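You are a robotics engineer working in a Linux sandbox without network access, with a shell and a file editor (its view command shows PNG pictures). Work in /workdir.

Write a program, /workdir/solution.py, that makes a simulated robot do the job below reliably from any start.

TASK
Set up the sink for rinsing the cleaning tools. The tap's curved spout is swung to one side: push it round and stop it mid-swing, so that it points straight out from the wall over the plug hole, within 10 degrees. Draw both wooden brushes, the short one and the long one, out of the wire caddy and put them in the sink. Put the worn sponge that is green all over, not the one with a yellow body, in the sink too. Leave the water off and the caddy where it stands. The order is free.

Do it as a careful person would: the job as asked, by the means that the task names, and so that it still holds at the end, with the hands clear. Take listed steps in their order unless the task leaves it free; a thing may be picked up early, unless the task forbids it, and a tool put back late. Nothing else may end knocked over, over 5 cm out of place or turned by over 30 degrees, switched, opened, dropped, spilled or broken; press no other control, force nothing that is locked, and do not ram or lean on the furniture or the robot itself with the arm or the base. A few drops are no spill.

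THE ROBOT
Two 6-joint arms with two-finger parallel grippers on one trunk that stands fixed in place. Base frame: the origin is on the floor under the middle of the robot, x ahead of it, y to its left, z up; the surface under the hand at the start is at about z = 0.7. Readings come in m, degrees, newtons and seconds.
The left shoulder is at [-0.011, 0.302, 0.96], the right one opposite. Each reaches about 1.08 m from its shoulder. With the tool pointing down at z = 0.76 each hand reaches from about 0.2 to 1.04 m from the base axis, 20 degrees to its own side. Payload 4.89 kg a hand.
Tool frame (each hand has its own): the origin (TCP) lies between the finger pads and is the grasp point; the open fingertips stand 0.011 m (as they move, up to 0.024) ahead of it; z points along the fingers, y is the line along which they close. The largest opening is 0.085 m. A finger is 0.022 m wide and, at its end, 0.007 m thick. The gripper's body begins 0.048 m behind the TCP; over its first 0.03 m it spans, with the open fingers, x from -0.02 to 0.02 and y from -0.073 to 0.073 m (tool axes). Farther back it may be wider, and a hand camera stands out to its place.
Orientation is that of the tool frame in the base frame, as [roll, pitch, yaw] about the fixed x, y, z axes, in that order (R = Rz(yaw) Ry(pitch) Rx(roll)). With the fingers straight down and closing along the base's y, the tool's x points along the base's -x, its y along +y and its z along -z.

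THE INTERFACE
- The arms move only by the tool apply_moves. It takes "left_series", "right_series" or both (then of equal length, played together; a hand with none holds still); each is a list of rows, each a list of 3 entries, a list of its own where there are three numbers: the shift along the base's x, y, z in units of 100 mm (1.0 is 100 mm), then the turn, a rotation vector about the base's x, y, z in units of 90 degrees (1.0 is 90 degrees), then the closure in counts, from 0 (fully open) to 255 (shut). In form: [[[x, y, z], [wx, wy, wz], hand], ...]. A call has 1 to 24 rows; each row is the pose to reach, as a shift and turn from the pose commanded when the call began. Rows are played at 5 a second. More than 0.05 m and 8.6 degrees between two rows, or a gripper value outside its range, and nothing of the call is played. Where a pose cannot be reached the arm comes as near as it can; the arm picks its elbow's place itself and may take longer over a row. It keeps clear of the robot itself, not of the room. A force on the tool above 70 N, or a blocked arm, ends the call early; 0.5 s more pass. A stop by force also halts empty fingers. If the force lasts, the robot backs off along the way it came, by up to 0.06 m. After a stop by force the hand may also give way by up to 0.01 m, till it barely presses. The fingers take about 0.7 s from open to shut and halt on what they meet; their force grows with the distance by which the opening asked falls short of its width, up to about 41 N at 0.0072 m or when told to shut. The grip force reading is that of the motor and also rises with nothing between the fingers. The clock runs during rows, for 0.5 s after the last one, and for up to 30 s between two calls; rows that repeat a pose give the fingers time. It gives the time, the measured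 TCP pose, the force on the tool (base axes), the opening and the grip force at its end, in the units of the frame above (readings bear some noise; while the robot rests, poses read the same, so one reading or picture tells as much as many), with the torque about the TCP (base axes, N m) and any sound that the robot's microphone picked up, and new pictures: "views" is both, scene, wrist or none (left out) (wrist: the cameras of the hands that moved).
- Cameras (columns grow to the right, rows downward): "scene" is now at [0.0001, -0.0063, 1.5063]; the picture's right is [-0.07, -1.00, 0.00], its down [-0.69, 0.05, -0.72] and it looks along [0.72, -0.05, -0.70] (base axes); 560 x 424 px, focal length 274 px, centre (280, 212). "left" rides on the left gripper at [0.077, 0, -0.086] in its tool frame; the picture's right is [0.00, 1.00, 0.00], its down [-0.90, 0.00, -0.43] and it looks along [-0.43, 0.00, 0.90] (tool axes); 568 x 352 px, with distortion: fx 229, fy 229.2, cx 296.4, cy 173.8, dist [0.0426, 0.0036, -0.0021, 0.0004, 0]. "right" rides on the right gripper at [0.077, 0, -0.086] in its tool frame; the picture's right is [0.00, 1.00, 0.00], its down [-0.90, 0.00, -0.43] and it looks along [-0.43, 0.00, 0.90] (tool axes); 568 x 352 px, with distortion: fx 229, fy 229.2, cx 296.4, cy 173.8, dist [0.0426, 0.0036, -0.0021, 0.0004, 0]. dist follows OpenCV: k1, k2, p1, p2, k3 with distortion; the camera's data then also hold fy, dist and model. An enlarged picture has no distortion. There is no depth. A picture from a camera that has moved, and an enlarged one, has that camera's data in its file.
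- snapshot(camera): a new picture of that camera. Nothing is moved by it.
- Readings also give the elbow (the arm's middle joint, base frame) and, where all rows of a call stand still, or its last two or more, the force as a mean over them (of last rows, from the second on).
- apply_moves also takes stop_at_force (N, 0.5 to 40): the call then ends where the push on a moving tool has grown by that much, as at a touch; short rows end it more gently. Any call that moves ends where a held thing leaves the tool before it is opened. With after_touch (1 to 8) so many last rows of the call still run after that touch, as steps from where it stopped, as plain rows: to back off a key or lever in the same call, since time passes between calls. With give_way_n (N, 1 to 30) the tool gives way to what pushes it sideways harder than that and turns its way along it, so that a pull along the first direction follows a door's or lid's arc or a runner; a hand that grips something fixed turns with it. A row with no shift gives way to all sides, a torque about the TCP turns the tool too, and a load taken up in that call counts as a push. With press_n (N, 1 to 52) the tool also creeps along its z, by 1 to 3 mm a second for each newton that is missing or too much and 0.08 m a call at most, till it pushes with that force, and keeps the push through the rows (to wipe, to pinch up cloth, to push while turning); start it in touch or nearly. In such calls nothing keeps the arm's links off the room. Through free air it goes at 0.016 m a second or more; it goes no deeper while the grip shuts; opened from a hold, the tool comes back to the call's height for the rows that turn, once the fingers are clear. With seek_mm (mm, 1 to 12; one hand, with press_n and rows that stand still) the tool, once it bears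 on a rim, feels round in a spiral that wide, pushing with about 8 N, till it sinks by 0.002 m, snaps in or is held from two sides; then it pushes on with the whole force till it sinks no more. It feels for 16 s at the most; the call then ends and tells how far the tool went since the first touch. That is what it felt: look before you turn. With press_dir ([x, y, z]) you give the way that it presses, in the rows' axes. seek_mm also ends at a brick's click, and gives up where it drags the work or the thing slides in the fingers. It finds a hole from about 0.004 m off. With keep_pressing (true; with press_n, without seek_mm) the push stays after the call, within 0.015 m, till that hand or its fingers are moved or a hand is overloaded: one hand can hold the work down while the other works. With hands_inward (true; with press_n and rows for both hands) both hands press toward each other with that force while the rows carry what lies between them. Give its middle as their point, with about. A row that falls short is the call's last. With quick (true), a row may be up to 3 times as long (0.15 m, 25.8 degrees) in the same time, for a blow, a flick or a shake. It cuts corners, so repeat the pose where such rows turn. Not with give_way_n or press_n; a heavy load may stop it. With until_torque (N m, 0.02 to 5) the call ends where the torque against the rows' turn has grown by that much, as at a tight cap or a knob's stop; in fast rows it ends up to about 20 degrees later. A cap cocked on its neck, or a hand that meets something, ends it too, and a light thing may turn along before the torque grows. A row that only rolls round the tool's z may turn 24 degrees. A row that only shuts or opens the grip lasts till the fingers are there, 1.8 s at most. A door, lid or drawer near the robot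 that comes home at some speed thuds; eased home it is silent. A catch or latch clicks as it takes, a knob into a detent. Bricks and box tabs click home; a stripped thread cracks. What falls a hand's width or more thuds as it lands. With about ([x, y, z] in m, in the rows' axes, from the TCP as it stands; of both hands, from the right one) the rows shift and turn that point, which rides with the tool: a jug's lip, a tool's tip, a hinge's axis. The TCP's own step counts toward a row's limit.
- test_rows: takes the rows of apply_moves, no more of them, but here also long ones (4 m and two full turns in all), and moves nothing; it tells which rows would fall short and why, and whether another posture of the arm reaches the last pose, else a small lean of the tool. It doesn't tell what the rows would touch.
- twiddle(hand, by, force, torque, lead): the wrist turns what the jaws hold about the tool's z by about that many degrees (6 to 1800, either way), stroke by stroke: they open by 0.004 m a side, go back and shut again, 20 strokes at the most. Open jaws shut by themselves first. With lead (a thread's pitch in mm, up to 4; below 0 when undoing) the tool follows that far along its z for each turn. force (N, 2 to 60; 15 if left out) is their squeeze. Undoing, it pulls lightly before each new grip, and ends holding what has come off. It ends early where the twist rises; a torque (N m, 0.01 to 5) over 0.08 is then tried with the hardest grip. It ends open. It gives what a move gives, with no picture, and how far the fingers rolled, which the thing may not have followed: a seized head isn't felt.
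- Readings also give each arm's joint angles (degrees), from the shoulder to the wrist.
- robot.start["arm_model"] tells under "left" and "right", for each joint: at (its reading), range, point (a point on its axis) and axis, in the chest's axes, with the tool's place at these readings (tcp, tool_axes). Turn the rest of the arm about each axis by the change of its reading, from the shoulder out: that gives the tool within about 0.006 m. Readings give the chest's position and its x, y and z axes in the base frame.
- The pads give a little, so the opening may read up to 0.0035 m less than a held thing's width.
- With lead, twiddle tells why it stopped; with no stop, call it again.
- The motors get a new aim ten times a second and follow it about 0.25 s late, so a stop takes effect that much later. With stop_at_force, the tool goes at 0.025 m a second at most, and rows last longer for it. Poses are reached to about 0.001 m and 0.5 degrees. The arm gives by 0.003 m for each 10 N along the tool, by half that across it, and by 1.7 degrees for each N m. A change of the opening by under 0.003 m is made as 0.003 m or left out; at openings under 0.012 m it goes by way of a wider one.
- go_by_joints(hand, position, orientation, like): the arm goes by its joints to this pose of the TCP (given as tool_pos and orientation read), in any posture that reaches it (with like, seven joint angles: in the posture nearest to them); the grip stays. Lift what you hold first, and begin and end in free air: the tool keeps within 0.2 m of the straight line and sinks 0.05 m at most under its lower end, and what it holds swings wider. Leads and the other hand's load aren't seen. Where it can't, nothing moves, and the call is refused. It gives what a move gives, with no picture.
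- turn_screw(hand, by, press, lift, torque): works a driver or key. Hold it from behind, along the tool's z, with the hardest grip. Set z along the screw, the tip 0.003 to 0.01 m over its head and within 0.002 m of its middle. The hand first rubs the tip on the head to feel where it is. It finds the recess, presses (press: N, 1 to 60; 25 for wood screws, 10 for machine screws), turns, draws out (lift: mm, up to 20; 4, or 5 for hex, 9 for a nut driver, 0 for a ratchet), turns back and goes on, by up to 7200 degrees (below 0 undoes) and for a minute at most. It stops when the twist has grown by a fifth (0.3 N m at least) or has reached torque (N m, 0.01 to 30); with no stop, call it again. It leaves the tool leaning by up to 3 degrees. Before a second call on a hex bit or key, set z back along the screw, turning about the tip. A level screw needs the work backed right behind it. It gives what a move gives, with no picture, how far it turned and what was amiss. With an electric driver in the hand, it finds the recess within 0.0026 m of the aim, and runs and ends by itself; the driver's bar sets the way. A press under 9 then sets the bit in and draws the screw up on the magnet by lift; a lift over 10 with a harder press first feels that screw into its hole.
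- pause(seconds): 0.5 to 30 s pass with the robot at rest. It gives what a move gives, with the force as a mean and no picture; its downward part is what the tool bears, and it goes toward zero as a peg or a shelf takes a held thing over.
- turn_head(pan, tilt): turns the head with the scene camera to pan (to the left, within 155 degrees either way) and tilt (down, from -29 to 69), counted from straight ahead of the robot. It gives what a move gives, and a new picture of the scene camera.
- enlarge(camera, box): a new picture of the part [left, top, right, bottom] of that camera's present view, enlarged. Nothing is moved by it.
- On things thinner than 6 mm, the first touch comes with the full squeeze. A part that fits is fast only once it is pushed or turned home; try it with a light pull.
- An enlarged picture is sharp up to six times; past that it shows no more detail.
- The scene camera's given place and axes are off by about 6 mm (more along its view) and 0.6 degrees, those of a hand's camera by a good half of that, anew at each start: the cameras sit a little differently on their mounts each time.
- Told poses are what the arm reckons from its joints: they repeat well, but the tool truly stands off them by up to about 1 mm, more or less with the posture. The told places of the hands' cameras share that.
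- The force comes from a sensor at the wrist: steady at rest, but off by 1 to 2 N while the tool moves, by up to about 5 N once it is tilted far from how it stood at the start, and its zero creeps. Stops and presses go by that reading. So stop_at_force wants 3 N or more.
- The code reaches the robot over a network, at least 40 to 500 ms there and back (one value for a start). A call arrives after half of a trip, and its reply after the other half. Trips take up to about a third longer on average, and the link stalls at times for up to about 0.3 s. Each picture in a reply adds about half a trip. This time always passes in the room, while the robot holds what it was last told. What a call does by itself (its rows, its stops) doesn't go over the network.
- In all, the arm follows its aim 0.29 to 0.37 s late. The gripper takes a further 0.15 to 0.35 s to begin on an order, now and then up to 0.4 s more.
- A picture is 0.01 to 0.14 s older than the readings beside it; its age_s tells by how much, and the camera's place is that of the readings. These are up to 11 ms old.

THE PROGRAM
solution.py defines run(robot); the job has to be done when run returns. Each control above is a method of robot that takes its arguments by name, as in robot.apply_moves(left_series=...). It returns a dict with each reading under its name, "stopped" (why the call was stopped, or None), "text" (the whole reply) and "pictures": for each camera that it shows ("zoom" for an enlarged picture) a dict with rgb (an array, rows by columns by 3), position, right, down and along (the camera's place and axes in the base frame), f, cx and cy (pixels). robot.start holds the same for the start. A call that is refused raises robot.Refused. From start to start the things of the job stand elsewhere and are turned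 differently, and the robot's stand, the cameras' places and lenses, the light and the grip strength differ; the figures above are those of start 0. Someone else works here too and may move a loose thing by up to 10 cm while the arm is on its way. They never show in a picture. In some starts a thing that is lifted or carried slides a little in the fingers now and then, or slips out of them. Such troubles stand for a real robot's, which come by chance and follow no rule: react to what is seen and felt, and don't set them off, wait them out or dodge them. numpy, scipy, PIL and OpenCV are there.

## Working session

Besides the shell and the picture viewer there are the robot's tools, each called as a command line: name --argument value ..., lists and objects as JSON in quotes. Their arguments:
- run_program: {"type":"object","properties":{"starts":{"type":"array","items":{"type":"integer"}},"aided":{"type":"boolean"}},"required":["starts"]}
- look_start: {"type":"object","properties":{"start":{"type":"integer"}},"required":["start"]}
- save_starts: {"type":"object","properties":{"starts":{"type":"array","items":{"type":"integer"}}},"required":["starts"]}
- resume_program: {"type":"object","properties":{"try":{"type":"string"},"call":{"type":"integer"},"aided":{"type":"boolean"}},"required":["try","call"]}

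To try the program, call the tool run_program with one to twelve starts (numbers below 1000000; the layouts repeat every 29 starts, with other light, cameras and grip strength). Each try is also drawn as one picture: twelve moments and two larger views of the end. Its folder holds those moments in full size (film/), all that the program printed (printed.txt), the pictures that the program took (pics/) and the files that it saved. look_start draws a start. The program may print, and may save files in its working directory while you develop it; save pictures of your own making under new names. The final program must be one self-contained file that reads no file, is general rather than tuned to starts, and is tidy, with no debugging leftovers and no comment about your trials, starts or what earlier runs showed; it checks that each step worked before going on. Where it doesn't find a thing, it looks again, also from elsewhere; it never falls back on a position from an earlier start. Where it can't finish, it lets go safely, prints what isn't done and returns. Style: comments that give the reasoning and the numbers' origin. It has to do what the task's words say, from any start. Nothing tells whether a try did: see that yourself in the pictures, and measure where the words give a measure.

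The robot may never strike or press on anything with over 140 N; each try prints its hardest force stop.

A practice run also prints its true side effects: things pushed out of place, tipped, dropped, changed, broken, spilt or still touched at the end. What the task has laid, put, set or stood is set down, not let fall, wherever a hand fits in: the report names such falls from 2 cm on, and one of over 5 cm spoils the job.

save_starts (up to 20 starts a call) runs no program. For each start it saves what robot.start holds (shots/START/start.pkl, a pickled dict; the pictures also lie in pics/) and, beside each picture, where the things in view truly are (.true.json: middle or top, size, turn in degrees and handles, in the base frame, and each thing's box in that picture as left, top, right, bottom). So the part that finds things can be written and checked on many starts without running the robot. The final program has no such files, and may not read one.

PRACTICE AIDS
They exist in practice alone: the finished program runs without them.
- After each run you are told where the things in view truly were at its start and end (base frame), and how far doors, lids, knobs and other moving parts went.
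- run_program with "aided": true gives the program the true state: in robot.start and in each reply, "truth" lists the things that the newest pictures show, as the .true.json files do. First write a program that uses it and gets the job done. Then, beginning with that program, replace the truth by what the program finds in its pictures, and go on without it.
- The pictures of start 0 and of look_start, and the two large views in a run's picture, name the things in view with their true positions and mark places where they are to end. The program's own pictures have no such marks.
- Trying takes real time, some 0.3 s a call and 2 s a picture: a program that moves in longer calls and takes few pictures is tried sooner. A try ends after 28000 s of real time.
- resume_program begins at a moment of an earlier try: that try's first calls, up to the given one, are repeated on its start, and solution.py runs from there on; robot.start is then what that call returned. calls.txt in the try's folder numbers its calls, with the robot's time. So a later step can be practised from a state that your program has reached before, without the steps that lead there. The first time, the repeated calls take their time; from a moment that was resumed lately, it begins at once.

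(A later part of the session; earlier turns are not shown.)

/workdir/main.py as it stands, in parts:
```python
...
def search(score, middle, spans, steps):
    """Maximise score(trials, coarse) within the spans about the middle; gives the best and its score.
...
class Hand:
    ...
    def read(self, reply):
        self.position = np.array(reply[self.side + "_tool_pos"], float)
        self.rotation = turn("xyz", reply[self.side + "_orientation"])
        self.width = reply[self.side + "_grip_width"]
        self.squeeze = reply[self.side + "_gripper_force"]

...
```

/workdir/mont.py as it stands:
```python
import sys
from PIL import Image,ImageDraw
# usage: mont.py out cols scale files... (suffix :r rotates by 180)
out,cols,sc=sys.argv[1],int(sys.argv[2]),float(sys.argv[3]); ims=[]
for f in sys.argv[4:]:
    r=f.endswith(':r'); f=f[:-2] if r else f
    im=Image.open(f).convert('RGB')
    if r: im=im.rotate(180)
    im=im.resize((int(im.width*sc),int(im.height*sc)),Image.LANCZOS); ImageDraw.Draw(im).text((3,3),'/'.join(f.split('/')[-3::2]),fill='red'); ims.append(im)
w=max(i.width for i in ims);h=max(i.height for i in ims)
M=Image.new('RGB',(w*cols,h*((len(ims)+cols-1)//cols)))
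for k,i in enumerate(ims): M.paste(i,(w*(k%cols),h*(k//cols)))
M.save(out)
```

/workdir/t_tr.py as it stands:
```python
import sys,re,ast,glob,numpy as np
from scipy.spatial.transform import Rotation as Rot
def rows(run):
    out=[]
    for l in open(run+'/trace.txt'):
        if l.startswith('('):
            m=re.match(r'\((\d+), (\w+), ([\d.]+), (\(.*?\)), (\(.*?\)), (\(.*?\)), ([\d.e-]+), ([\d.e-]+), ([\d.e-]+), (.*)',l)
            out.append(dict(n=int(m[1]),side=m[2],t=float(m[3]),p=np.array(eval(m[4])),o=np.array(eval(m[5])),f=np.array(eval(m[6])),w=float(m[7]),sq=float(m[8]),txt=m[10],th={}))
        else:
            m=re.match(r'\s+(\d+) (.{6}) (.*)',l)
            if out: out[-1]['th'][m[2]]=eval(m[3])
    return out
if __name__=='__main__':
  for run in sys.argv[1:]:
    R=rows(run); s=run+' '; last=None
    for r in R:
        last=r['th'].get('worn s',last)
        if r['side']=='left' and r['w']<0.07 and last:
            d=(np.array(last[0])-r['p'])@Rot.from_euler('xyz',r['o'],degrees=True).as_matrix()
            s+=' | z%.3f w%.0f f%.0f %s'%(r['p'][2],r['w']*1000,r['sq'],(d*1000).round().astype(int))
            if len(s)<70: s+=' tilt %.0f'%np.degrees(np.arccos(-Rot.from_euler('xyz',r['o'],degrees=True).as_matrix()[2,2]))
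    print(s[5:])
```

View /workdir/runs/011_start11/film.png

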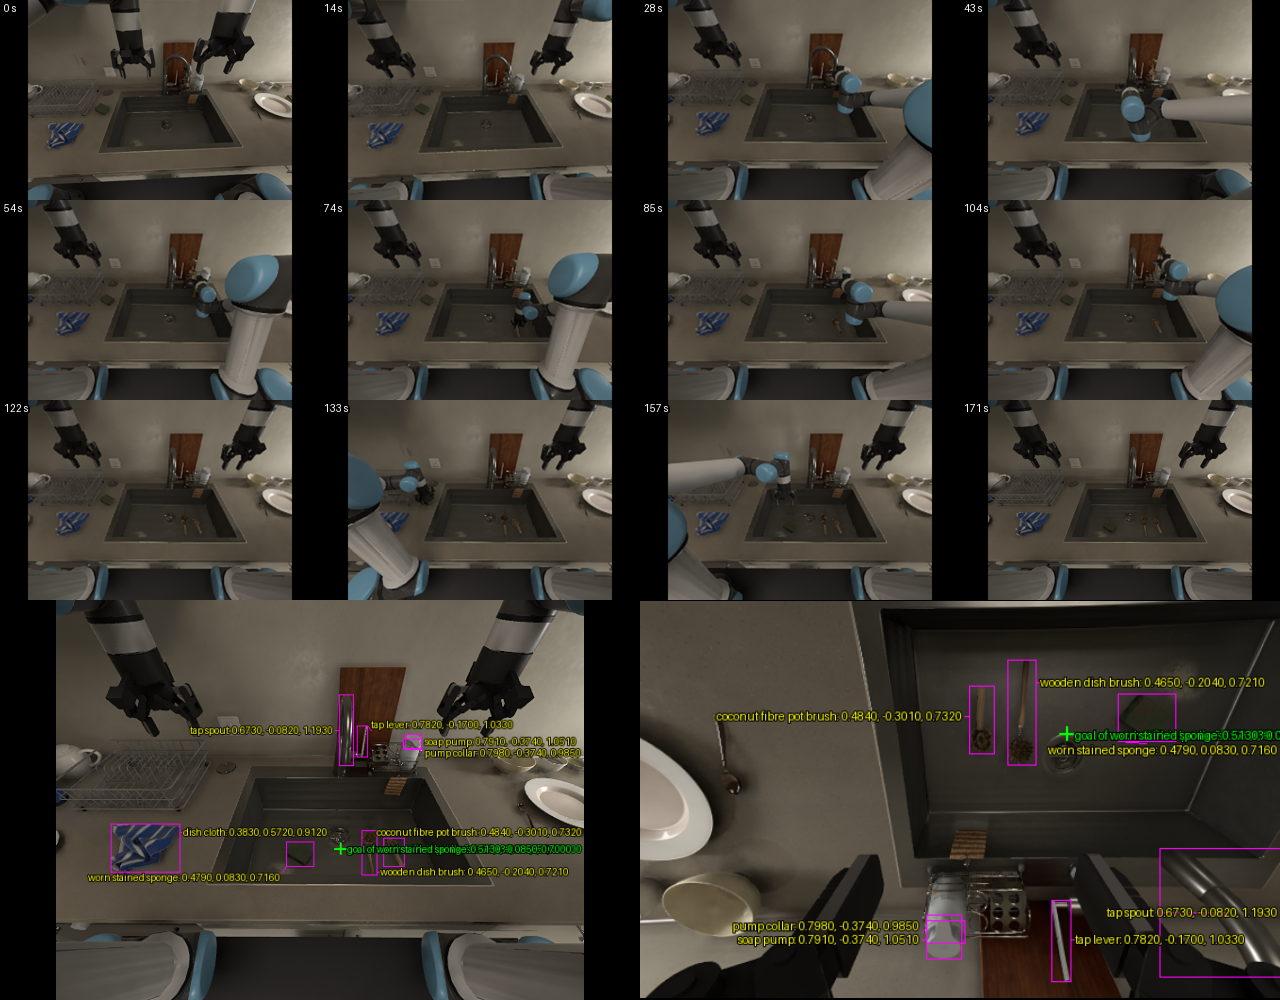

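run_program --starts '[21,22,24,25,26,27,28,1012,2014,30020,40531,777777]' --aided true

```text
start 21: the program ran to its end; ended at 172 s after 96 calls; force stops 0; side effects: none; picture: runs/012_start21/film.png
truly, at the start (base frame, m): tap spout middle [0.758, -0.157, 1.193], turned to 50.0 degrees (shut 0.0, open 55.0); wooden dish brush middle [0.86, -0.26, 1.03], turned 146.0 degrees; sink bowl top [0.563, -0.085, 0.7], turned -90.0 degrees; coconut fibre pot brush middle [0.812, -0.265, 1.004], turned 130.0 degrees; worn stained sponge middle [0.455, 0.395, 0.916]
truly, at the end (base frame, m): tap spout middle [0.723, -0.082, 1.193], turned to -0.1 degrees (shut 0.0, open 55.0); wooden dish brush middle [0.524, -0.205, 0.721], turned 178.0 degrees; sink bowl top [0.563, -0.085, 0.7], turned -90.0 degrees; coconut fibre pot brush middle [0.543, -0.297, 0.732], turned 49.0 degrees; worn stained sponge middle [0.537, 0.074, 0.716]; dish cloth middle [0.433, 0.572, 0.912], its own corners [[0.402, 0.611, 0.901], [0.376, 0.52, 0.901], [0.506, 0.5, 0.901], [0.528, 0.705, 0.904]], 32% lying open
truly, parts that move: tap spout turns from 0 (shut) to 55 (open) degrees: 50 at the start, -0.1 to 50 on the way, -0.1 at the end; soap pump slides from 0 (shut) to 11 (open) mm: -0 at the start, -0 to -0 on the way, -0 at the end; tap lever turns from 0 (shut) to 18 (open) degrees: 0 at the start, 0 to 0 on the way, 0 at the end; tap heat hub turns from 0 (shut) to 70 (open) degrees: -0 at the start, -0 to -0 on the way, -0 at the end; clip jaw turns from -20 (shut) to 24 (open) degrees: -0 at the start, -0 to -0 on the way, -0 at the end; right sink cupboard door turns from 0 (shut) to 108 (open) degrees: 0 at the start, 0 to 0 on the way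, 0 at the end; dishwasher program dial turns from 0 (shut) to 240 (open) degrees: 0 at the start, 0 to 0 on the way, 0 at the end; left sink cupboard door turns from 0 (shut) to 108 (open) degrees: 0 at the start, 0 to 0 on the way, 0 at the end

start 22: the program ran to its end; ended at 172 s after 93 calls; force stops 0; side effects: none; picture: runs/012_start22/film.png
truly, at the start (base frame, m): tap spout middle [0.708, -0.207, 1.193], turned to 50.0 degrees (shut 0.0, open 55.0); wooden dish brush middle [0.81, -0.31, 1.03], turned 146.0 degrees; sink bowl top [0.513, -0.135, 0.7], turned -90.0 degrees; coconut fibre pot brush middle [0.762, -0.315, 1.004], turned 130.0 degrees; worn stained sponge middle [0.632, 0.319, 0.916]
truly, at the end (base frame, m): tap spout middle [0.673, -0.133, 1.193], turned to 0.3 degrees (shut 0.0, open 55.0); wooden dish brush middle [0.473, -0.258, 0.721], turned 179.0 degrees; sink bowl top [0.513, -0.135, 0.7], turned -90.0 degrees; coconut fibre pot brush middle [0.493, -0.349, 0.732], turned 45.0 degrees; worn stained sponge middle [0.481, 0.028, 0.716]; dish cloth middle [0.383, 0.522, 0.912], its own corners [[0.352, 0.561, 0.901], [0.326, 0.47, 0.901], [0.456, 0.45, 0.901], [0.478, 0.655, 0.904]], 32% lying open; soap pump middle [0.791, -0.424, 1.051], slid to -0.0 (shut 0.0, open 0.011); tap lever middle [0.782, -0.22, 1.033], turned to 0.0 degrees (shut 0.0, open 18.0); pump collar middle [0.798, -0.424, 0.985], turned -91.0 degrees; tap heat hub middle [0.77, -0.195, 0.997], turned to -0.0 degrees (shut 0.0, open 70.0); clip jaw middle [0.722, -0.384, 0.924], turned to -0.0 degrees (shut -20.0, open 24.0)
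truly, parts that move: tap spout turns from 0 (shut) to 55 (open) degrees: 50 at the start, 0.3 to 50 on the way, 0.3 at the end; soap pump slides from 0 (shut) to 11 (open) mm: -0 at the start, -0 to -0 on the way, -0 at the end; tap lever turns from 0 (shut) to 18 (open) degrees: 0 at the start, 0 to 0 on the way, 0 at the end; tap heat hub turns from 0 (shut) to 70 (open) degrees: -0 at the start, -0 to -0 on the way, -0 at the end; clip jaw turns from -20 (shut) to 24 (open) degrees: -0 at the start, -0 to -0 on the way, -0 at the end; right sink cupboard door turns from 0 (shut) to 108 (open) degrees: 0 at the start, 0 to 0 on the way, 0 at the end; dishwasher wall switch turns from -10 (shut) to 10 (open) degrees: 10 at the start, 10 to 10 on the way, 10 at the end; left sink cupboard door turns from 0 (shut) to 108 (open) degrees: 0 at the start, 0 to 0 on the way, 0 at the end

start 24: the program ran to its end; ended at 180 s after 93 calls; force stops 0; side effects: none; picture: runs/012_start24/film.png
truly, at the start (base frame, m): tap spout middle [0.708, -0.257, 1.193], turned to 50.0 degrees (shut 0.0, open 55.0); wooden dish brush middle [0.81, -0.36, 1.03], turned 146.0 degrees; sink bowl top [0.513, -0.185, 0.7], turned -90.0 degrees; coconut fibre pot brush middle [0.762, -0.365, 1.004], turned 130.0 degrees; worn stained sponge middle [0.32, 0.266, 0.916]
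truly, at the end (base frame, m): tap spout middle [0.673, -0.182, 1.193], turned to -0.4 degrees (shut 0.0, open 55.0); wooden dish brush middle [0.466, -0.305, 0.721], turned 178.0 degrees; sink bowl top [0.513, -0.185, 0.7], turned -90.0 degrees; coconut fibre pot brush middle [0.481, -0.401, 0.732], turned 57.0 degrees; worn stained sponge middle [0.477, -0.018, 0.716]; dish cloth middle [0.383, 0.472, 0.912], its own corners [[0.352, 0.511, 0.901], [0.326, 0.42, 0.901], [0.456, 0.4, 0.901], [0.478, 0.605, 0.904]], 32% lying open; tap lever middle [0.782, -0.27, 1.033], turned to 0.0 degrees (shut 0.0, open 18.0); tap heat hub middle [0.77, -0.245, 0.997], turned to -0.0 degrees (shut 0.0, open 70.0); soap pump middle [0.788, -0.473, 1.051], slid to -0.0 (shut 0.0, open 0.011); pump collar middle [0.796, -0.473, 0.985], turned -88.0 degrees
truly, parts that move: tap spout turns from 0 (shut) to 55 (open) degrees: 50 at the start, -0.4 to 50 on the way, -0.4 at the end; tap lever turns from 0 (shut) to 18 (open) degrees: 0 at the start, 0 to 0 on the way, 0 at the end; soap pump slides from 0 (shut) to 11 (open) mm: -0 at the start, -0 to -0 on the way, -0 at the end; tap heat hub turns from 0 (shut) to 70 (open) degrees: -0 at the start, -0 to -0 on the way, -0 at the end; clip jaw turns from -20 (shut) to 24 (open) degrees: -0 at the start, -0 to -0 on the way, -0 at the end; right sink cupboard door turns from 0 (shut) to 108 (open) degrees: 0 at the start, 0 to 0 on the way, 0 at the end; dishwasher program dial turns from 0 (shut) to 240 (open) degrees: 0 at the start, 0 to 0 on the way, 0 at the end; left sink cupboard door turns from 0 (shut) to 108 (open) degrees: 0 at the start, 0 to 0 on the way, 0 at the end

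start 25: the program ran to its end; ended at 170 s after 93 calls; force stops 0; side effects: none; picture: runs/012_start25/film.png
truly, at the start (base frame, m): tap spout middle [0.708, -0.207, 1.193], turned to 50.0 degrees (shut 0.0, open 55.0); wooden dish brush middle [0.81, -0.31, 1.03], turned 146.0 degrees; sink bowl top [0.513, -0.135, 0.7], turned -90.0 degrees; coconut fibre pot brush middle [0.762, -0.315, 1.004], turned 130.0 degrees; worn stained sponge middle [0.712, 0.34, 0.916]
truly, at the end (base frame, m): tap spout middle [0.673, -0.132, 1.193], turned to -0.5 degrees (shut 0.0, open 55.0); wooden dish brush middle [0.471, -0.253, 0.721], turned 179.0 degrees; sink bowl top [0.513, -0.135, 0.7], turned -90.0 degrees; coconut fibre pot brush middle [0.487, -0.35, 0.732], turned 56.0 degrees; worn stained sponge middle [0.486, 0.027, 0.716]; dish cloth middle [0.383, 0.522, 0.912], its own corners [[0.352, 0.561, 0.901], [0.326, 0.47, 0.901], [0.456, 0.45, 0.901], [0.478, 0.655, 0.904]], 32% lying open; soap pump middle [0.79, -0.424, 1.051], slid to -0.0 (shut 0.0, open 0.011); tap lever middle [0.782, -0.22, 1.033], turned to 0.0 degrees (shut 0.0, open 18.0); pump collar middle [0.797, -0.424, 0.985], turned -90.0 degrees; tap heat hub middle [0.77, -0.195, 0.997], turned to -0.0 degrees (shut 0.0, open 70.0); clip jaw middle [0.722, -0.385, 0.923], turned to -0.0 degrees (shut -20.0, open 24.0)
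truly, parts that move: tap spout turns from 0 (shut) to 55 (open) degrees: 50 at the start, -0.5 to 50 on the way, -0.5 at the end; soap pump slides from 0 (shut) to 11 (open) mm: -0 at the start, -0 to -0 on the way, -0 at the end; tap lever turns from 0 (shut) to 18 (open) degrees: 0 at the start, 0 to 0 on the way, 0 at the end; tap heat hub turns from 0 (shut) to 70 (open) degrees: -0 at the start, -0 to -0 on the way, -0 at the end; clip jaw turns from -20 (shut) to 24 (open) degrees: -0 at the start, -0 to -0 on the way, -0 at the end; right sink cupboard door turns from 0 (shut) to 108 (open) degrees: 0 at the start, 0 to 0 on the way, 0 at the end; dishwasher wall switch turns from -10 (shut) to 10 (open) degrees: 10 at the start, 10 to 10 on the way, 10 at the end; left sink cupboard door turns from 0 (shut) to 108 (open) degrees: 0 at the start, 0 to 0 on the way, 0 at the end

start 26: the program ran to its end; ended at 193 s after 93 calls; force stops 0; side effects: none; picture: runs/012_start26/film.png
truly, at the start (base frame, m): tap spout middle [0.708, -0.157, 1.193], turned to 50.0 degrees (shut 0.0, open 55.0); wooden dish brush middle [0.81, -0.26, 1.03], turned 146.0 degrees; sink bowl top [0.513, -0.085, 0.7], turned -90.0 degrees; coconut fibre pot brush middle [0.762, -0.265, 1.004], turned 130.0 degrees; worn stained sponge middle [0.427, 0.405, 0.916]
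truly, at the end (base frame, m): tap spout middle [0.673, -0.083, 1.193], turned to 0.1 degrees (shut 0.0, open 55.0); wooden dish brush middle [0.471, -0.209, 0.721], turned 179.0 degrees; sink bowl top [0.513, -0.085, 0.7], turned -90.0 degrees; coconut fibre pot brush middle [0.491, -0.301, 0.732], turned 53.0 degrees; worn stained sponge middle [0.482, 0.071, 0.716]; soap pump middle [0.79, -0.373, 1.051], slid to -0.0 (shut 0.0, open 0.011); pump collar middle [0.798, -0.374, 0.985], turned -90.0 degrees; tap lever middle [0.782, -0.17, 1.033], turned to 0.0 degrees (shut 0.0, open 18.0); clip jaw middle [0.722, -0.334, 0.923], turned to -0.0 degrees (shut -20.0, open 24.0); dish cloth middle [0.383, 0.572, 0.912], its own corners [[0.352, 0.611, 0.901], [0.326, 0.52, 0.901], [0.456, 0.5, 0.901], [0.478, 0.705, 0.904]], 32% lying open
truly, parts that move: tap spout turns from 0 (shut) to 55 (open) degrees: 50 at the start, 0.1 to 50 on the way, 0.1 at the end; soap pump slides from 0 (shut) to 11 (open) mm: -0 at the start, -0 to -0 on the way, -0 at the end; tap lever turns from 0 (shut) to 18 (open) degrees: 0 at the start, 0 to 0 on the way, 0 at the end; tap heat hub turns from 0 (shut) to 70 (open) degrees: -0 at the start, -0 to -0 on the way, -0 at the end; clip jaw turns from -20 (shut) to 24 (open) degrees: -0 at the start, -0 to -0 on the way, -0 at the end; right sink cupboard door turns from 0 (shut) to 108 (open) degrees: 0 at the start, 0 to 0 on the way, 0 at the end; dishwasher program dial turns from 0 (shut) to 240 (open) degrees: 0 at the start, 0 to 0 on the way, 0 at the end; left sink cupboard door turns from 0 (shut) to 108 (open) degrees: 0 at the start, 0 to 0 on the way, 0 at the end

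start 27: the program ran to its end; ended at 180 s after 93 calls; force stops 0; side effects: none; picture: runs/012_start27/film.png
truly, at the start (base frame, m): tap spout middle [0.758, -0.157, 1.193], turned to 50.0 degrees (shut 0.0, open 55.0); wooden dish brush middle [0.86, -0.26, 1.03], turned 146.0 degrees; sink bowl top [0.563, -0.085, 0.7], turned -90.0 degrees; coconut fibre pot brush middle [0.812, -0.265, 1.004], turned 130.0 degrees; worn stained sponge middle [0.479, 0.389, 0.916]
truly, at the end (base frame, m): tap spout middle [0.723, -0.082, 1.193], turned to -0.2 degrees (shut 0.0, open 55.0); wooden dish brush middle [0.511, -0.203, 0.721], turned -179.0 degrees; sink bowl top [0.563, -0.085, 0.7], turned -90.0 degrees; coconut fibre pot brush middle [0.531, -0.304, 0.732], turned 56.0 degrees; worn stained sponge middle [0.519, 0.079, 0.716]; dish cloth middle [0.433, 0.572, 0.912], its own corners [[0.402, 0.611, 0.901], [0.376, 0.52, 0.901], [0.506, 0.5, 0.901], [0.528, 0.705, 0.904]], 32% lying open
truly, parts that move: tap spout turns from 0 (shut) to 55 (open) degrees: 50 at the start, -0.2 to 50 on the way, -0.2 at the end; soap pump slides from 0 (shut) to 11 (open) mm: -0 at the start, -0 to -0 on the way, -0 at the end; tap lever turns from 0 (shut) to 18 (open) degrees: 0 at the start, 0 to 0 on the way, 0 at the end; tap heat hub turns from 0 (shut) to 70 (open) degrees: -0 at the start, -0 to -0 on the way, -0 at the end; clip jaw turns from -20 (shut) to 24 (open) degrees: -0 at the start, -0 to -0 on the way, -0 at the end; right sink cupboard door turns from 0 (shut) to 108 (open) degrees: 0 at the start, 0 to 0 on the way, 0 at the end; dishwasher program dial turns from 0 (shut) to 240 (open) degrees: 0 at the start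, 0 to 0 on the way, 0 at the end; left sink cupboard door turns from 0 (shut) to 108 (open) degrees: 0 at the start, 0 to 0 on the way, 0 at the end

start 28: the program ran to its end; ended at 185 s after 93 calls; force stops 0; side effects: none; picture: runs/012_start28/film.png
truly, at the start (base frame, m): tap spout middle [0.708, -0.257, 1.193], turned to 50.0 degrees (shut 0.0, open 55.0); wooden dish brush middle [0.81, -0.36, 1.03], turned 146.0 degrees; sink bowl top [0.513, -0.185, 0.7], turned -90.0 degrees; coconut fibre pot brush middle [0.762, -0.365, 1.004], turned 130.0 degrees; worn stained sponge middle [0.606, 0.265, 0.916]; soap pump middle [0.791, -0.474, 1.051], slid to -0.0 (shut 0.0, open 0.011)
truly, at the end (base frame, m): tap spout middle [0.673, -0.183, 1.193], turned to 0.3 degrees (shut 0.0, open 55.0); wooden dish brush middle [0.458, -0.31, 0.721], turned 179.0 degrees; sink bowl top [0.513, -0.185, 0.7], turned -90.0 degrees; coconut fibre pot brush middle [0.481, -0.405, 0.732], turned 54.0 degrees; worn stained sponge middle [0.468, -0.022, 0.716]; dish cloth middle [0.383, 0.472, 0.912], its own corners [[0.352, 0.511, 0.901], [0.326, 0.42, 0.901], [0.456, 0.4, 0.901], [0.478, 0.605, 0.904]], 32% lying open; tap lever middle [0.782, -0.27, 1.033], turned to 0.0 degrees (shut 0.0, open 18.0); tap heat hub middle [0.77, -0.245, 0.997], turned to -0.0 degrees (shut 0.0, open 70.0); soap pump middle [0.79, -0.473, 1.051], slid to -0.0 (shut 0.0, open 0.011)
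truly, parts that move: tap spout turns from 0 (shut) to 55 (open) degrees: 50 at the start, 0.3 to 50 on the way, 0.3 at the end; soap pump slides from 0 (shut) to 11 (open) mm: -0 at the start, -0 to -0 on the way, -0 at the end; tap lever turns from 0 (shut) to 18 (open) degrees: 0 at the start, 0 to 0 on the way, 0 at the end; tap heat hub turns from 0 (shut) to 70 (open) degrees: -0 at the start, -0 to -0 on the way, -0 at the end; clip jaw turns from -20 (shut) to 24 (open) degrees: -0 at the start, -0 to -0 on the way, -0 at the end; right sink cupboard door turns from 0 (shut) to 108 (open) degrees: 0 at the start, 0 to 0 on the way, 0 at the end; dishwasher wall switch turns from -10 (shut) to 10 (open) degrees: 10 at the start, 10 to 10 on the way, 10 at the end; left sink cupboard door turns from 0 (shut) to 108 (open) degrees: 0 at the start, 0 to 0 on the way, 0 at the end

start 1012: the program ran to its end; ended at 188 s after 93 calls; force stops 0; side effects: none; picture: runs/012_start1012/film.png
truly, at the start (base frame, m): tap spout middle [0.708, -0.157, 1.193], turned to 50.0 degrees (shut 0.0, open 55.0); wooden dish brush middle [0.81, -0.26, 1.03], turned 146.0 degrees; sink bowl top [0.513, -0.085, 0.7], turned -90.0 degrees; coconut fibre pot brush middle [0.762, -0.265, 1.004], turned 130.0 degrees; worn stained sponge middle [0.427, 0.405, 0.916]; soap pump middle [0.791, -0.374, 1.051], slid to -0.0 (shut 0.0, open 0.011); pump collar middle [0.798, -0.374, 0.985], turned -91.0 degrees; tap lever middle [0.782, -0.17, 1.033], turned to 0.0 degrees (shut 0.0, open 18.0); clip jaw middle [0.723, -0.334, 0.924], turned to -0.0 degrees (shut -20.0, open 24.0); wire hanging clip middle [0.747, -0.333, 0.935], turned -90.0 degrees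; soap dispenser middle [0.798, -0.374, 0.98], turned -91.0 degrees; wire sink caddy middle [0.805, -0.317, 0.958], turned -90.0 degrees; wooden chopping board middle [0.881, -0.19, 1.093], turned -90.0 degrees; striped knitted scrubber middle [0.728, -0.33, 0.86], its own corners [[0.726, -0.287, 0.813], [0.727, -0.363, 0.805], [0.735, -0.374, 0.906], [0.728, -0.299, 0.915]], 15% lying open
truly, at the end (base frame, m): tap spout middle [0.673, -0.082, 1.193], turned to -0.5 degrees (shut 0.0, open 55.0); wooden dish brush middle [0.469, -0.205, 0.721], turned -180.0 degrees; sink bowl top [0.513, -0.085, 0.7], turned -90.0 degrees; coconut fibre pot brush middle [0.487, -0.302, 0.732], turned 54.0 degrees; worn stained sponge middle [0.482, 0.073, 0.716]; soap pump middle [0.792, -0.373, 1.051], slid to -0.0 (shut 0.0, open 0.011); pump collar middle [0.799, -0.374, 0.985], turned -92.0 degrees; tap lever middle [0.782, -0.17, 1.033], turned to 0.0 degrees (shut 0.0, open 18.0); clip jaw middle [0.723, -0.333, 0.925], turned to -0.0 degrees (shut -20.0, open 24.0); dish cloth middle [0.383, 0.572, 0.912], its own corners [[0.352, 0.611, 0.901], [0.326, 0.52, 0.901], [0.456, 0.5, 0.901], [0.478, 0.705, 0.904]], 32% lying open
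truly, parts that move: tap spout turns from 0 (shut) to 55 (open) degrees: 50 at the start, -0.5 to 50 on the way, -0.5 at the end; soap pump slides from 0 (shut) to 11 (open) mm: -0 at the start, -0 to -0 on the way, -0 at the end; tap lever turns from 0 (shut) to 18 (open) degrees: 0 at the start, 0 to 0 on the way, 0 at the end; clip jaw turns from -20 (shut) to 24 (open) degrees: -0 at the start, -0 to -0 on the way, -0 at the end; tap heat hub turns from 0 (shut) to 70 (open) degrees: -0 at the start, -0 to -0 on the way, -0 at the end; right sink cupboard door turns from 0 (shut) to 108 (open) degrees: 0 at the start, 0 to 0 on the way, 0 at the end; dishwasher program dial turns from 0 (shut) to 240 (open) degrees: 0 at the start, 0 to 0 on the way, 0 at the end; left sink cupboard door turns from 0 (shut) to 108 (open) degrees: 0 at the start, 0 to 0 on the way, 0 at the end

start 2014: the program ran to its end; ended at 167 s after 93 calls; force stops 0; side effects: none; picture: runs/012_start2014/film.png
truly, at the start (base frame, m): tap spout middle [0.708, -0.207, 1.193], turned to 50.0 degrees (shut 0.0, open 55.0); wooden dish brush middle [0.81, -0.31, 1.03], turned 146.0 degrees; sink bowl top [0.513, -0.135, 0.7], turned -90.0 degrees; coconut fibre pot brush middle [0.762, -0.315, 1.004], turned 130.0 degrees; worn stained sponge middle [0.329, 0.318, 0.916]
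truly, at the end (base frame, m): tap spout middle [0.673, -0.133, 1.193], turned to 0.3 degrees (shut 0.0, open 55.0); wooden dish brush middle [0.481, -0.258, 0.721], turned 179.0 degrees; sink bowl top [0.513, -0.135, 0.7], turned -90.0 degrees; coconut fibre pot brush middle [0.497, -0.351, 0.732], turned 53.0 degrees; worn stained sponge middle [0.489, 0.027, 0.716]; dish cloth middle [0.383, 0.522, 0.912], its own corners [[0.352, 0.561, 0.901], [0.326, 0.47, 0.901], [0.456, 0.45, 0.901], [0.478, 0.655, 0.904]], 32% lying open; soap pump middle [0.79, -0.424, 1.051], slid to -0.0 (shut 0.0, open 0.011); tap lever middle [0.782, -0.22, 1.033], turned to 0.0 degrees (shut 0.0, open 18.0); pump collar middle [0.797, -0.424, 0.985], turned -89.0 degrees; tap heat hub middle [0.77, -0.195, 0.997], turned to -0.0 degrees (shut 0.0, open 70.0); clip jaw middle [0.722, -0.385, 0.923], turned to -0.0 degrees (shut -20.0, open 24.0)
truly, parts that move: tap spout turns from 0 (shut) to 55 (open) degrees: 50 at the start, 0.3 to 50 on the way, 0.3 at the end; soap pump slides from 0 (shut) to 11 (open) mm: -0 at the start, -0 to -0 on the way, -0 at the end; tap lever turns from 0 (shut) to 18 (open) degrees: 0 at the start, 0 to 0 on the way, 0 at the end; tap heat hub turns from 0 (shut) to 70 (open) degrees: -0 at the start, -0 to -0 on the way, -0 at the end; clip jaw turns from -20 (shut) to 24 (open) degrees: -0 at the start, -0 to -0 on the way, -0 at the end; right sink cupboard door turns from 0 (shut) to 108 (open) degrees: 0 at the start, 0 to 0 on the way, 0 at the end; dishwasher program dial turns from 0 (shut) to 240 (open) degrees: 0 at the start, 0 to 0 on the way, 0 at the end; left sink cupboard door turns from 0 (shut) to 108 (open) degrees: 0 at the start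, 0 to 0 on the way, 0 at the end

start 30020: the program ran to its end; ended at 172 s after 93 calls; force stops 0; side effects: none; picture: runs/012_start30020/film.png
truly, at the start (base frame, m): tap spout middle [0.708, -0.157, 1.193], turned to 50.0 degrees (shut 0.0, open 55.0); wooden dish brush middle [0.81, -0.26, 1.03], turned 146.0 degrees; sink bowl top [0.513, -0.085, 0.7], turned -90.0 degrees; coconut fibre pot brush middle [0.762, -0.265, 1.004], turned 130.0 degrees; worn stained sponge middle [0.376, 0.393, 0.916]
truly, at the end (base frame, m): tap spout middle [0.673, -0.083, 1.193], turned to 0.1 degrees (shut 0.0, open 55.0); wooden dish brush middle [0.461, -0.206, 0.721], turned 180.0 degrees; sink bowl top [0.513, -0.085, 0.7], turned -90.0 degrees; coconut fibre pot brush middle [0.486, -0.296, 0.732], turned 35.0 degrees; worn stained sponge middle [0.473, 0.08, 0.716]; soap pump middle [0.791, -0.373, 1.051], slid to -0.0 (shut 0.0, open 0.011); pump collar middle [0.799, -0.373, 0.985], turned -91.0 degrees; tap lever middle [0.782, -0.17, 1.033], turned to 0.0 degrees (shut 0.0, open 18.0); clip jaw middle [0.723, -0.334, 0.924], turned to -0.0 degrees (shut -20.0, open 24.0); dish cloth middle [0.383, 0.572, 0.912], its own corners [[0.352, 0.611, 0.901], [0.326, 0.52, 0.901], [0.456, 0.5, 0.901], [0.478, 0.705, 0.904]], 32% lying open
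truly, parts that move: tap spout turns from 0 (shut) to 55 (open) degrees: 50 at the start, 0.1 to 50 on the way, 0.1 at the end; soap pump slides from 0 (shut) to 11 (open) mm: -0 at the start, -0 to -0 on the way, -0 at the end; tap lever turns from 0 (shut) to 18 (open) degrees: 0 at the start, 0 to 0 on the way, 0 at the end; tap heat hub turns from 0 (shut) to 70 (open) degrees: -0 at the start, -0 to -0 on the way, -0 at the end; clip jaw turns from -20 (shut) to 24 (open) degrees: -0 at the start, -0 to -0 on the way, -0 at the end; right sink cupboard door turns from 0 (shut) to 108 (open) degrees: 0 at the start, 0 to 0 on the way, 0 at the end; dishwasher program dial turns from 0 (shut) to 240 (open) degrees: 0 at the start, 0 to 0 on the way, 0 at the end; left sink cupboard door turns from 0 (shut) to 108 (open) degrees: 0 at the start, 0 to 0 on the way, 0 at the end

start 40531: the program ran to its end; ended at 171 s after 93 calls; force stops 0; side effects: none; picture: runs/012_start40531/film.png
truly, at the start (base frame, m): tap spout middle [0.708, -0.207, 1.193], turned to 50.0 degrees (shut 0.0, open 55.0); wooden dish brush middle [0.81, -0.31, 1.03], turned 146.0 degrees; sink bowl top [0.513, -0.135, 0.7], turned -90.0 degrees; coconut fibre pot brush middle [0.762, -0.315, 1.004], turned 130.0 degrees; worn stained sponge middle [0.481, 0.338, 0.916]; soap pump middle [0.791, -0.424, 1.051], slid to -0.0 (shut 0.0, open 0.011); tap lever middle [0.782, -0.22, 1.033], turned to 0.0 degrees (shut 0.0, open 18.0); pump collar middle [0.798, -0.424, 0.985], turned -91.0 degrees; clip jaw middle [0.723, -0.384, 0.924], turned to -0.0 degrees (shut -20.0, open 24.0); tap heat hub middle [0.77, -0.195, 0.997], turned to -0.0 degrees (shut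 0.0, open 70.0); wire hanging clip middle [0.747, -0.383, 0.935], turned -90.0 degrees; soap dispenser middle [0.798, -0.424, 0.98], turned -91.0 degrees; wooden chopping board middle [0.881, -0.24, 1.093], turned -90.0 degrees; wire sink caddy middle [0.805, -0.367, 0.958], turned -90.0 degrees; striped knitted scrubber middle [0.728, -0.38, 0.86], its own corners [[0.726, -0.337, 0.813], [0.727, -0.413, 0.805], [0.735, -0.424, 0.906], [0.728, -0.349, 0.915]], 15% lying open
truly, at the end (base frame, m): tap spout middle [0.673, -0.132, 1.193], turned to -0.5 degrees (shut 0.0, open 55.0); wooden dish brush middle [0.473, -0.256, 0.721], turned 178.0 degrees; sink bowl top [0.513, -0.135, 0.7], turned -90.0 degrees; coconut fibre pot brush middle [0.488, -0.345, 0.732], turned 45.0 degrees; worn stained sponge middle [0.487, 0.03, 0.716]; dish cloth middle [0.383, 0.522, 0.912], its own corners [[0.352, 0.561, 0.901], [0.326, 0.47, 0.901], [0.456, 0.45, 0.901], [0.478, 0.655, 0.904]], 32% lying open; soap pump middle [0.793, -0.423, 1.051], slid to -0.0 (shut 0.0, open 0.011); tap lever middle [0.782, -0.22, 1.033], turned to 0.0 degrees (shut 0.0, open 18.0); pump collar middle [0.8, -0.424, 0.985], turned -93.0 degrees; tap heat hub middle [0.77, -0.195, 0.997], turned to -0.0 degrees (shut 0.0, open 70.0); clip jaw middle [0.724, -0.383, 0.926], turned to -0.0 degrees (shut -20.0, open 24.0)
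truly, parts that move: tap spout turns from 0 (shut) to 55 (open) degrees: 50 at the start, -0.5 to 50 on the way, -0.5 at the end; soap pump slides from 0 (shut) to 11 (open) mm: -0 at the start, -0 to -0 on the way, -0 at the end; tap lever turns from 0 (shut) to 18 (open) degrees: 0 at the start, 0 to 0 on the way, 0 at the end; clip jaw turns from -20 (shut) to 24 (open) degrees: -0 at the start, -0 to -0 on the way, -0 at the end; tap heat hub turns from 0 (shut) to 70 (open) degrees: -0 at the start, -0 to -0 on the way, -0 at the end; right sink cupboard door turns from 0 (shut) to 108 (open) degrees: 0 at the start, 0 to 0 on the way, 0 at the end; dishwasher wall switch turns from -10 (shut) to 10 (open) degrees: 10 at the start, 10 to 10 on the way, 10 at the end; left sink cupboard door turns from 0 (shut) to 108 (open) degrees: 0 at the start, 0 to 0 on the way, 0 at the end

start 777777: the program ran to its end; ended at 180 s after 93 calls; force stops 0; side effects: none; picture: runs/012_start777777/film.png
truly, at the start (base frame, m): tap spout middle [0.708, -0.157, 1.193], turned to 50.0 degrees (shut 0.0, open 55.0); wooden dish brush middle [0.81, -0.26, 1.03], turned 146.0 degrees; sink bowl top [0.513, -0.085, 0.7], turned -90.0 degrees; coconut fibre pot brush middle [0.762, -0.265, 1.004], turned 130.0 degrees; worn stained sponge middle [0.427, 0.405, 0.916]
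truly, at the end (base frame, m): tap spout middle [0.673, -0.08, 1.193], turned to -1.1 degrees (shut 0.0, open 55.0); wooden dish brush middle [0.458, -0.2, 0.721], turned -179.0 degrees; sink bowl top [0.513, -0.085, 0.7], turned -90.0 degrees; coconut fibre pot brush middle [0.477, -0.297, 0.732], turned 52.0 degrees; worn stained sponge middle [0.471, 0.08, 0.716]; soap pump middle [0.791, -0.373, 1.051], slid to -0.0 (shut 0.0, open 0.011); pump collar middle [0.798, -0.374, 0.985], turned -91.0 degrees; tap lever middle [0.782, -0.17, 1.033], turned to 0.0 degrees (shut 0.0, open 18.0); clip jaw middle [0.723, -0.334, 0.924], turned to -0.0 degrees (shut -20.0, open 24.0); dish cloth middle [0.383, 0.572, 0.912], its own corners [[0.352, 0.611, 0.901], [0.326, 0.52, 0.901], [0.456, 0.5, 0.901], [0.478, 0.705, 0.904]], 32% lying open
truly, parts that move: tap spout turns from 0 (shut) to 55 (open) degrees: 50 at the start, -1.1 to 50 on the way, -1.1 at the end; soap pump slides from 0 (shut) to 11 (open) mm: -0 at the start, -0 to -0 on the way, -0 at the end; tap lever turns from 0 (shut) to 18 (open) degrees: 0 at the start, 0 to 0 on the way, 0 at the end; tap heat hub turns from 0 (shut) to 70 (open) degrees: -0 at the start, -0 to -0 on the way, -0 at the end; clip jaw turns from -20 (shut) to 24 (open) degrees: -0 at the start, -0 to -0 on the way, -0 at the end; right sink cupboard door turns from 0 (shut) to 108 (open) degrees: 0 at the start, 0 to 0 on the way, 0 at the end; dishwasher program dial turns from 0 (shut) to 240 (open) degrees: 0 at the start, 0 to 0 on the way, 0 at the end; left sink cupboard door turns from 0 (shut) to 108 (open) degrees: 0 at the start, 0 to 0 on the way, 0 at the end
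```

```bash
cd /workdir && cat > summ.py <<'E'
import sys,re,glob,numpy as np
# compact one-line-per-run digest of log.txt
for run in sorted(sum((glob.glob(a) for a in sys.argv[1:]),[])):
    L=open(run+'/log.txt').read().split('\n'); o=[run.split('start')[1].ljust(7)]
    for l in L:
        w=l.split()
        if not w: continue
        if w[0]=='lens': o.append('L'+re.search(r'\] ([\d.]+)',l)[1][:4])
        elif w[0]=='sink': o.append('S'+w[-1][:4])
        elif w[0]=='tap': o.append('T%.0f/%s'%(float(w[-2]),w[-1][:4]))
        elif w[0]=='standing': o.append('st%s/%s'%(w[-2][:4],w[-1][:4]))
        elif w[0]=='check': o.append('c'+w[-1][:4])
        elif w[0]=='lying': o.append('ly'+w[-1][:4])
        elif w[0]=='down': o.append('d%s%s'%(w[1][0],w[4][:5]))
        elif w[0]=='spot': o.append('sp'+'/'.join('%.2f'%v for v in sorted([f[2] for f in eval(l[5:].replace('))','),)'))])[::-1][:2]))
        elif w[0]=='sponge': o.append('g%s'%re.search(r'\] \S+ (\S+)',l)[1][:4])
        elif w[0]=='released': o.append('r%s/%s'%(w[1][:4],w[2][:4]))
        elif w[0]=='in': o.append('in'+'/'.join('%.2f'%v for v in sorted([f[2] for f in eval(l[8:].replace('))','),)'))])[::-1][:2]))
        elif w[0] in('TROUBLE','STOP','SOUND','touch'): o.append('<<'+l[:150]+'>>')
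    print(*o, open(run+'/printed.txt').read().strip())
E
python3 summ.py 'runs/012_*'; python3 t_tr.py runs/012_*
```

```text
1012    L0.46 L0.53 S0.18 T51/0.42 T0/0.35 st0.59/0.28 c0.71 dT0.726 ly0.25 st0.65/0 c0.67 dT0.726 ly0.25 sp0.19/0.07 g0.19 g0.21 g0.18 dT0.725 r0.16/0.11 in0.16 T0/0.35 
2014    L0.46 L0.53 S0.19 T50/0.41 T1/0.35 st0.59/0.22 c0.62 dT0.726 ly0.25 st0.62/0 c0.61 dT0.726 ly0.25 sp0.18/0.06 g0.22 g0.21 g0.19 dT0.733 r0.18/0.12 in0.18 T1/0.35 
21      L0.44 L0.52 S0.16 T50/0.42 T-0/0.34 st0.56/0.22 c0.63 dT0.726 ly0.25 st0.64/0 c0.64 dT0.726 ly0.25 sp0.18/0.08 g0.19 g0.19 g0.22 g0.22 dT0.724 r0.21/0.15 in0.18 T-0/0.34 
22      L0.39 L0.44 S0.19 T49/0.41 T0/0.32 st0.66/0.30 c0.72 dT0.726 ly0.24 st0.62/0 c0.62 dT0.726 ly0.25 sp0.15/0.06 g0.18 g0.19 g0.17 dT0.724 r0.16/0.12 in0.17 T0/0.33 
24      L0.46 L0.55 S0.20 T50/0.41 T-0/0.34 st0.55/0.28 c0.63 dT0.727 ly0.25 st0.59/0 c0.60 dT0.726 ly0.25 sp0.21 g0.20 g0.21 g0.18 dT0.724 r0.20/0.13 in0.17 T0/0.35 
25      L0.44 L0.51 S0.22 T50/0.41 T0/0.34 st0.51/0.22 c0.59 dT0.726 ly0.25 st0.62/0 c0.62 dT0.726 ly0.25 sp0.17/0.09 g0.19 g0.19 g0.19 dT0.733 r0.20/0.11 in0.17 T0/0.34 
26      L0.43 L0.41 S0.19 T50/0.39 T0/0.31 st0.57/0.23 c0.60 dT0.726 ly0.23 st0.59/0 c0.59 dT0.726 ly0.25 sp0.18/0.10 g0.20 g0.21 g0.18 dT0.725 r0.16/0.12 in0.16 T0/0.31 
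27      L0.5 L0.54 S0.18 T50/0.40 T0/0.31 st0.60/0.28 c0.68 dT0.726 ly0.24 st0.61/0 c0.58 dT0.726 ly0.25 sp0.16/0.13 g0.19 g0.19 g0.18 dT0.725 r0.18/0.11 in0.19 T0/0.32 
28      L0.45 L0.50 S0.18 T50/0.42 T1/0.35 st0.58/0.29 c0.64 dT0.726 ly0.24 st0.63/0 c0.60 dT0.726 ly0.25 sp0.19/0.10 g0.21 g0.21 g0.17 dT0.723 r0.18/0.12 in0.19 T1/0.35 
30020   L0.52 L0.53 S0.18 T50/0.38 T0/0.31 st0.48/0.24 c0.59 dT0.742 ly0.23 st0.43/0 c0.42 dT0.726 ly0.25 sp0.19 g0.19 g0.21 g0.19 dT0.725 r0.17/0.12 in0.16 T0/0.31 
40531   L0.47 L0.56 S0.18 T50/0.42 T-0/0.34 st0.61/0.26 c0.65 dT0.737 ly0.25 st0.61/0 c0.62 dT0.726 ly0.25 sp0.19/0.15 g0.21 g0.21 g0.19 dT0.732 r0.17/0.12 in0.17 T-0/0.34 
777777  L0.46 L0.56 S0.20 T51/0.42 T0/0.34 st0.59/0.30 c0.66 dT0.726 ly0.24 st0.64/0 c0.63 dT0.726 ly0.25 sp0.18 g0.20 g0.21 g0.19 dT0.726 r0.18/0.12 in0.17 T-1/0.33 
012_start1012  | z0.925 w48 f8 [7 0 8] tilt 5 | z1.003 w48 f6 [ 6  1 10] | z0.830 w48 f6 [ 6  0 11] | z0.725 w48 f6 [6 0 8]
012_start2014  | z0.930 w47 f7 [-1  1 15] tilt 18 | z1.005 w47 f6 [ 1  0 19] | z0.830 w47 f6 [ 0  0 18] | z0.734 w47 f6 [ 0  1 15]
012_start21  | z0.924 w48 f6 [6 0 8] tilt 0 | z1.002 w48 f6 [ 6  0 10] | z0.830 w48 f6 [ 6 -1  9] | z0.724 w48 f6 [ 6 -1  8]
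012_start22  | z0.924 w47 f7 [-2  1  8] tilt 0 | z1.002 w47 f7 [-3  0 10] | z0.830 w47 f6 [-2  0 10] | z0.725 w47 f7 [-3  0  9]
012_start24  | z0.923 w47 f8 [-2  0  7] tilt 0 | z1.002 w47 f7 [-1  0  9] | z0.830 w47 f6 [-2  0  9] | z0.724 w47 f6 [-2  0  8]
012_start25  | z0.930 w47 f7 [-5  1 14] tilt 17 | z1.006 w46 f5 [-6  1 18] | z0.830 w46 f6 [-6  1 19] | z0.734 w47 f7 [-6  0 15]
012_start26  | z0.925 w47 f7 [6 0 9] tilt 5 | z1.004 w47 f6 [ 6  1 11] | z0.830 w47 f6 [ 6  0 11] | z0.725 w47 f6 [6 0 8]
012_start27  | z0.925 w49 f7 [-1  1  9] tilt 5 | z1.003 w48 f6 [-1  1 10] | z0.830 w48 f7 [-2  1 10] | z0.725 w48 f7 [-1  1  8]
012_start28  | z0.924 w47 f8 [-1  0  8] tilt 0 | z1.002 w46 f7 [-1  0  9] | z0.830 w46 f7 [0 0 9] | z0.724 w47 f7 [-1  0  8]
012_start30020  | z0.924 w47 f7 [-2  0  9] tilt 5 | z1.003 w47 f7 [-2  0 11] | z0.830 w47 f6 [-2  0 10] | z0.725 w47 f7 [-2  0  8]
012_start40531  | z0.928 w47 f7 [-3  1 14] tilt 16 | z1.003 w44 f6 [-3  1 18] | z0.831 w44 f6 [-3  0 18] | z0.733 w44 f7 [-4  0 14]
012_start777777  | z0.925 w49 f7 [4 0 9] tilt 5 | z1.003 w48 f6 [ 4  0 10] | z0.830 w48 f6 [ 4 -1 11] | z0.726 w48 f6 [ 4 -1  9]
```

```bash
cd /workdir && grep -h spot runs/012_start27/log.txt runs/012_start40531/log.txt; grep -h "sponge\|spot" runs/012_start21/log.txt; cat runs/012_start30020/log.txt | sed -n 6,17p; grep -n "cocon\|wooden" runs/012_start30020/trace.txt | head -60
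```

```text
spot (([0.4725, 0.3833, 0.915], -54.38, 0.16), ([0.6245, -0.3307, 0.915], -37.5, 0.1064), ([0.6225, -0.0982, 0.915], 88.12, 0.05939), ([0.69, 0.2288, 0.915], -0.9375, 0.05667), ([0.706, -0.3767, 0.915], -24.38, 0.1268), ([0.5975, -0.2872, 0.915], 64.69, 0.08414))
spot (([0.4894, 0.334, 0.915], 30, 0.1906), ([0.6609, 0.068, 0.915], 3.75, 0.05952), ([0.6829, -0.179, 0.915], -88.12, 0.07545), ([0.7974, -0.4455, 0.915], -17.81, 0.1464), ([0.7109, -0.132, 0.915], 41.25, 0.05574), ([0.6774, 0.1665, 0.915], -90, 0.08488))
spot (([0.4733, 0.4057, 0.915], 82.5, 0.1812), ([0.7248, 0.2427, 0.915], 0.9375, 0.08394))
sponge 0.13 [0.4558, 0.3952, 0.915] 83.44 0.1963 0.02041 [0.0, 0.0, -1.0] 82.5
sponge 0.13 [0.4553, 0.3917, 0.915] 83.44 0.1998 0.003536 [0.0, 0.0, -1.0] 83.44
sponge 0.06 [0.4573, 0.4002, 0.915] 82.5 0.2242 0.008732 [0.0, 0.0, -1.0] 83.44
sponge 0 [0.4553, 0.3907, 0.915] 84.38 0.2296 0.009708 [0.0, 0.0, -1.0] 83.44
standing short brush [-0.0048, -0.1885, 1.004] [0.1235, 0.0926, 0.988] 0.4898 0.2486
check [0.0, 0.0, 0.0] 0.5955
grip 0.0169 44.3
drawn 0.0166 44.2
down True [0.4717, -0.302, 0.7428] 0.0166 43.8
lying [0.4481, -0.2886, 0.72] 0.2323
standing long brush [0.0553, -0.1847, 1.035] [-0.2182, 0.1091, 0.9698] 0.431 0
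check [0.0, -0.0004, 0.0] 0.4211
grip 0.0137 43.6
drawn 0.0137 43.2
down True [0.4718, -0.2024, 0.7268] 0.0137 44.1
lying [0.3913, -0.2099, 0.72] 0.25
2:      1 wooden ([0.81, -0.26, 1.03], 6, 146.0)
3:      1 coconu ([0.762, -0.265, 1.004], 5, 130.0)
28:      36 coconu ([0.762, -0.265, 1.004], 5, 129.0)
30:      37 wooden ([0.816, -0.26, 1.03], 7, 144.0)
31:      37 coconu ([0.757, -0.268, 1.104], 10, 129.0)
33:      38 coconu ([0.677, -0.268, 1.114], 10, 129.0)
35:      39 coconu ([0.471, -0.296, 0.825], 75, 102.0)
37:      40 coconu ([0.471, -0.295, 0.737], 76, 100.0)
39:      41 coconu ([0.486, -0.296, 0.732], 116, 35.0)
50:      57 wooden ([0.816, -0.26, 1.03], 6, 143.0)
52:      58 wooden ([0.791, -0.264, 1.148], 5, 143.0)
54:      59 wooden ([0.711, -0.264, 1.158], 5, 143.0)
56:      60 wooden ([0.464, -0.194, 0.831], 91, 89.0)
58:      61 wooden ([0.464, -0.194, 0.729], 90, 90.0)
60:      62 wooden ([0.461, -0.206, 0.721], 90, 180.0)
```

```bash
cd /workdir && ls runs/012_start30020/pics/*.png | tr '\n' ' '; python3 mont.py v/a.png 2 1.0 $(ls runs/012_start30020/pics/*zoom.png | sed 's/$/:r/')
```

```text
runs/012_start30020/pics/000_left.png runs/012_start30020/pics/000_right.png runs/012_start30020/pics/000_scene.png runs/012_start30020/pics/003_left.png runs/012_start30020/pics/008_right.png runs/012_start30020/pics/011_scene.png runs/012_start30020/pics/015_right.png runs/012_start30020/pics/017_right.png runs/012_start30020/pics/026_right.png runs/012_start30020/pics/029_right.png runs/012_start30020/pics/034_right.png runs/012_start30020/pics/035_zoom.png runs/012_start30020/pics/037_right.png runs/012_start30020/pics/038_zoom.png runs/012_start30020/pics/042_right.png runs/012_start30020/pics/056_right.png runs/012_start30020/pics/061_right.png runs/012_start30020/pics/062_zoom.png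 runs/012_start30020/pics/064_right.png runs/012_start30020/pics/065_zoom.png runs/012_start30020/pics/069_right.png runs/012_start30020/pics/082_right.png runs/012_start30020/pics/086_scene.png runs/012_start30020/pics/088_left.png runs/012_start30020/pics/090_left.png runs/012_start30020/pics/093_left.png runs/012_start30020/pics/103_left.png runs/012_start30020/pics/108_left.png runs/012_start30020/pics/112_right.png runs/012_start30020/pics/115_right.png 
```

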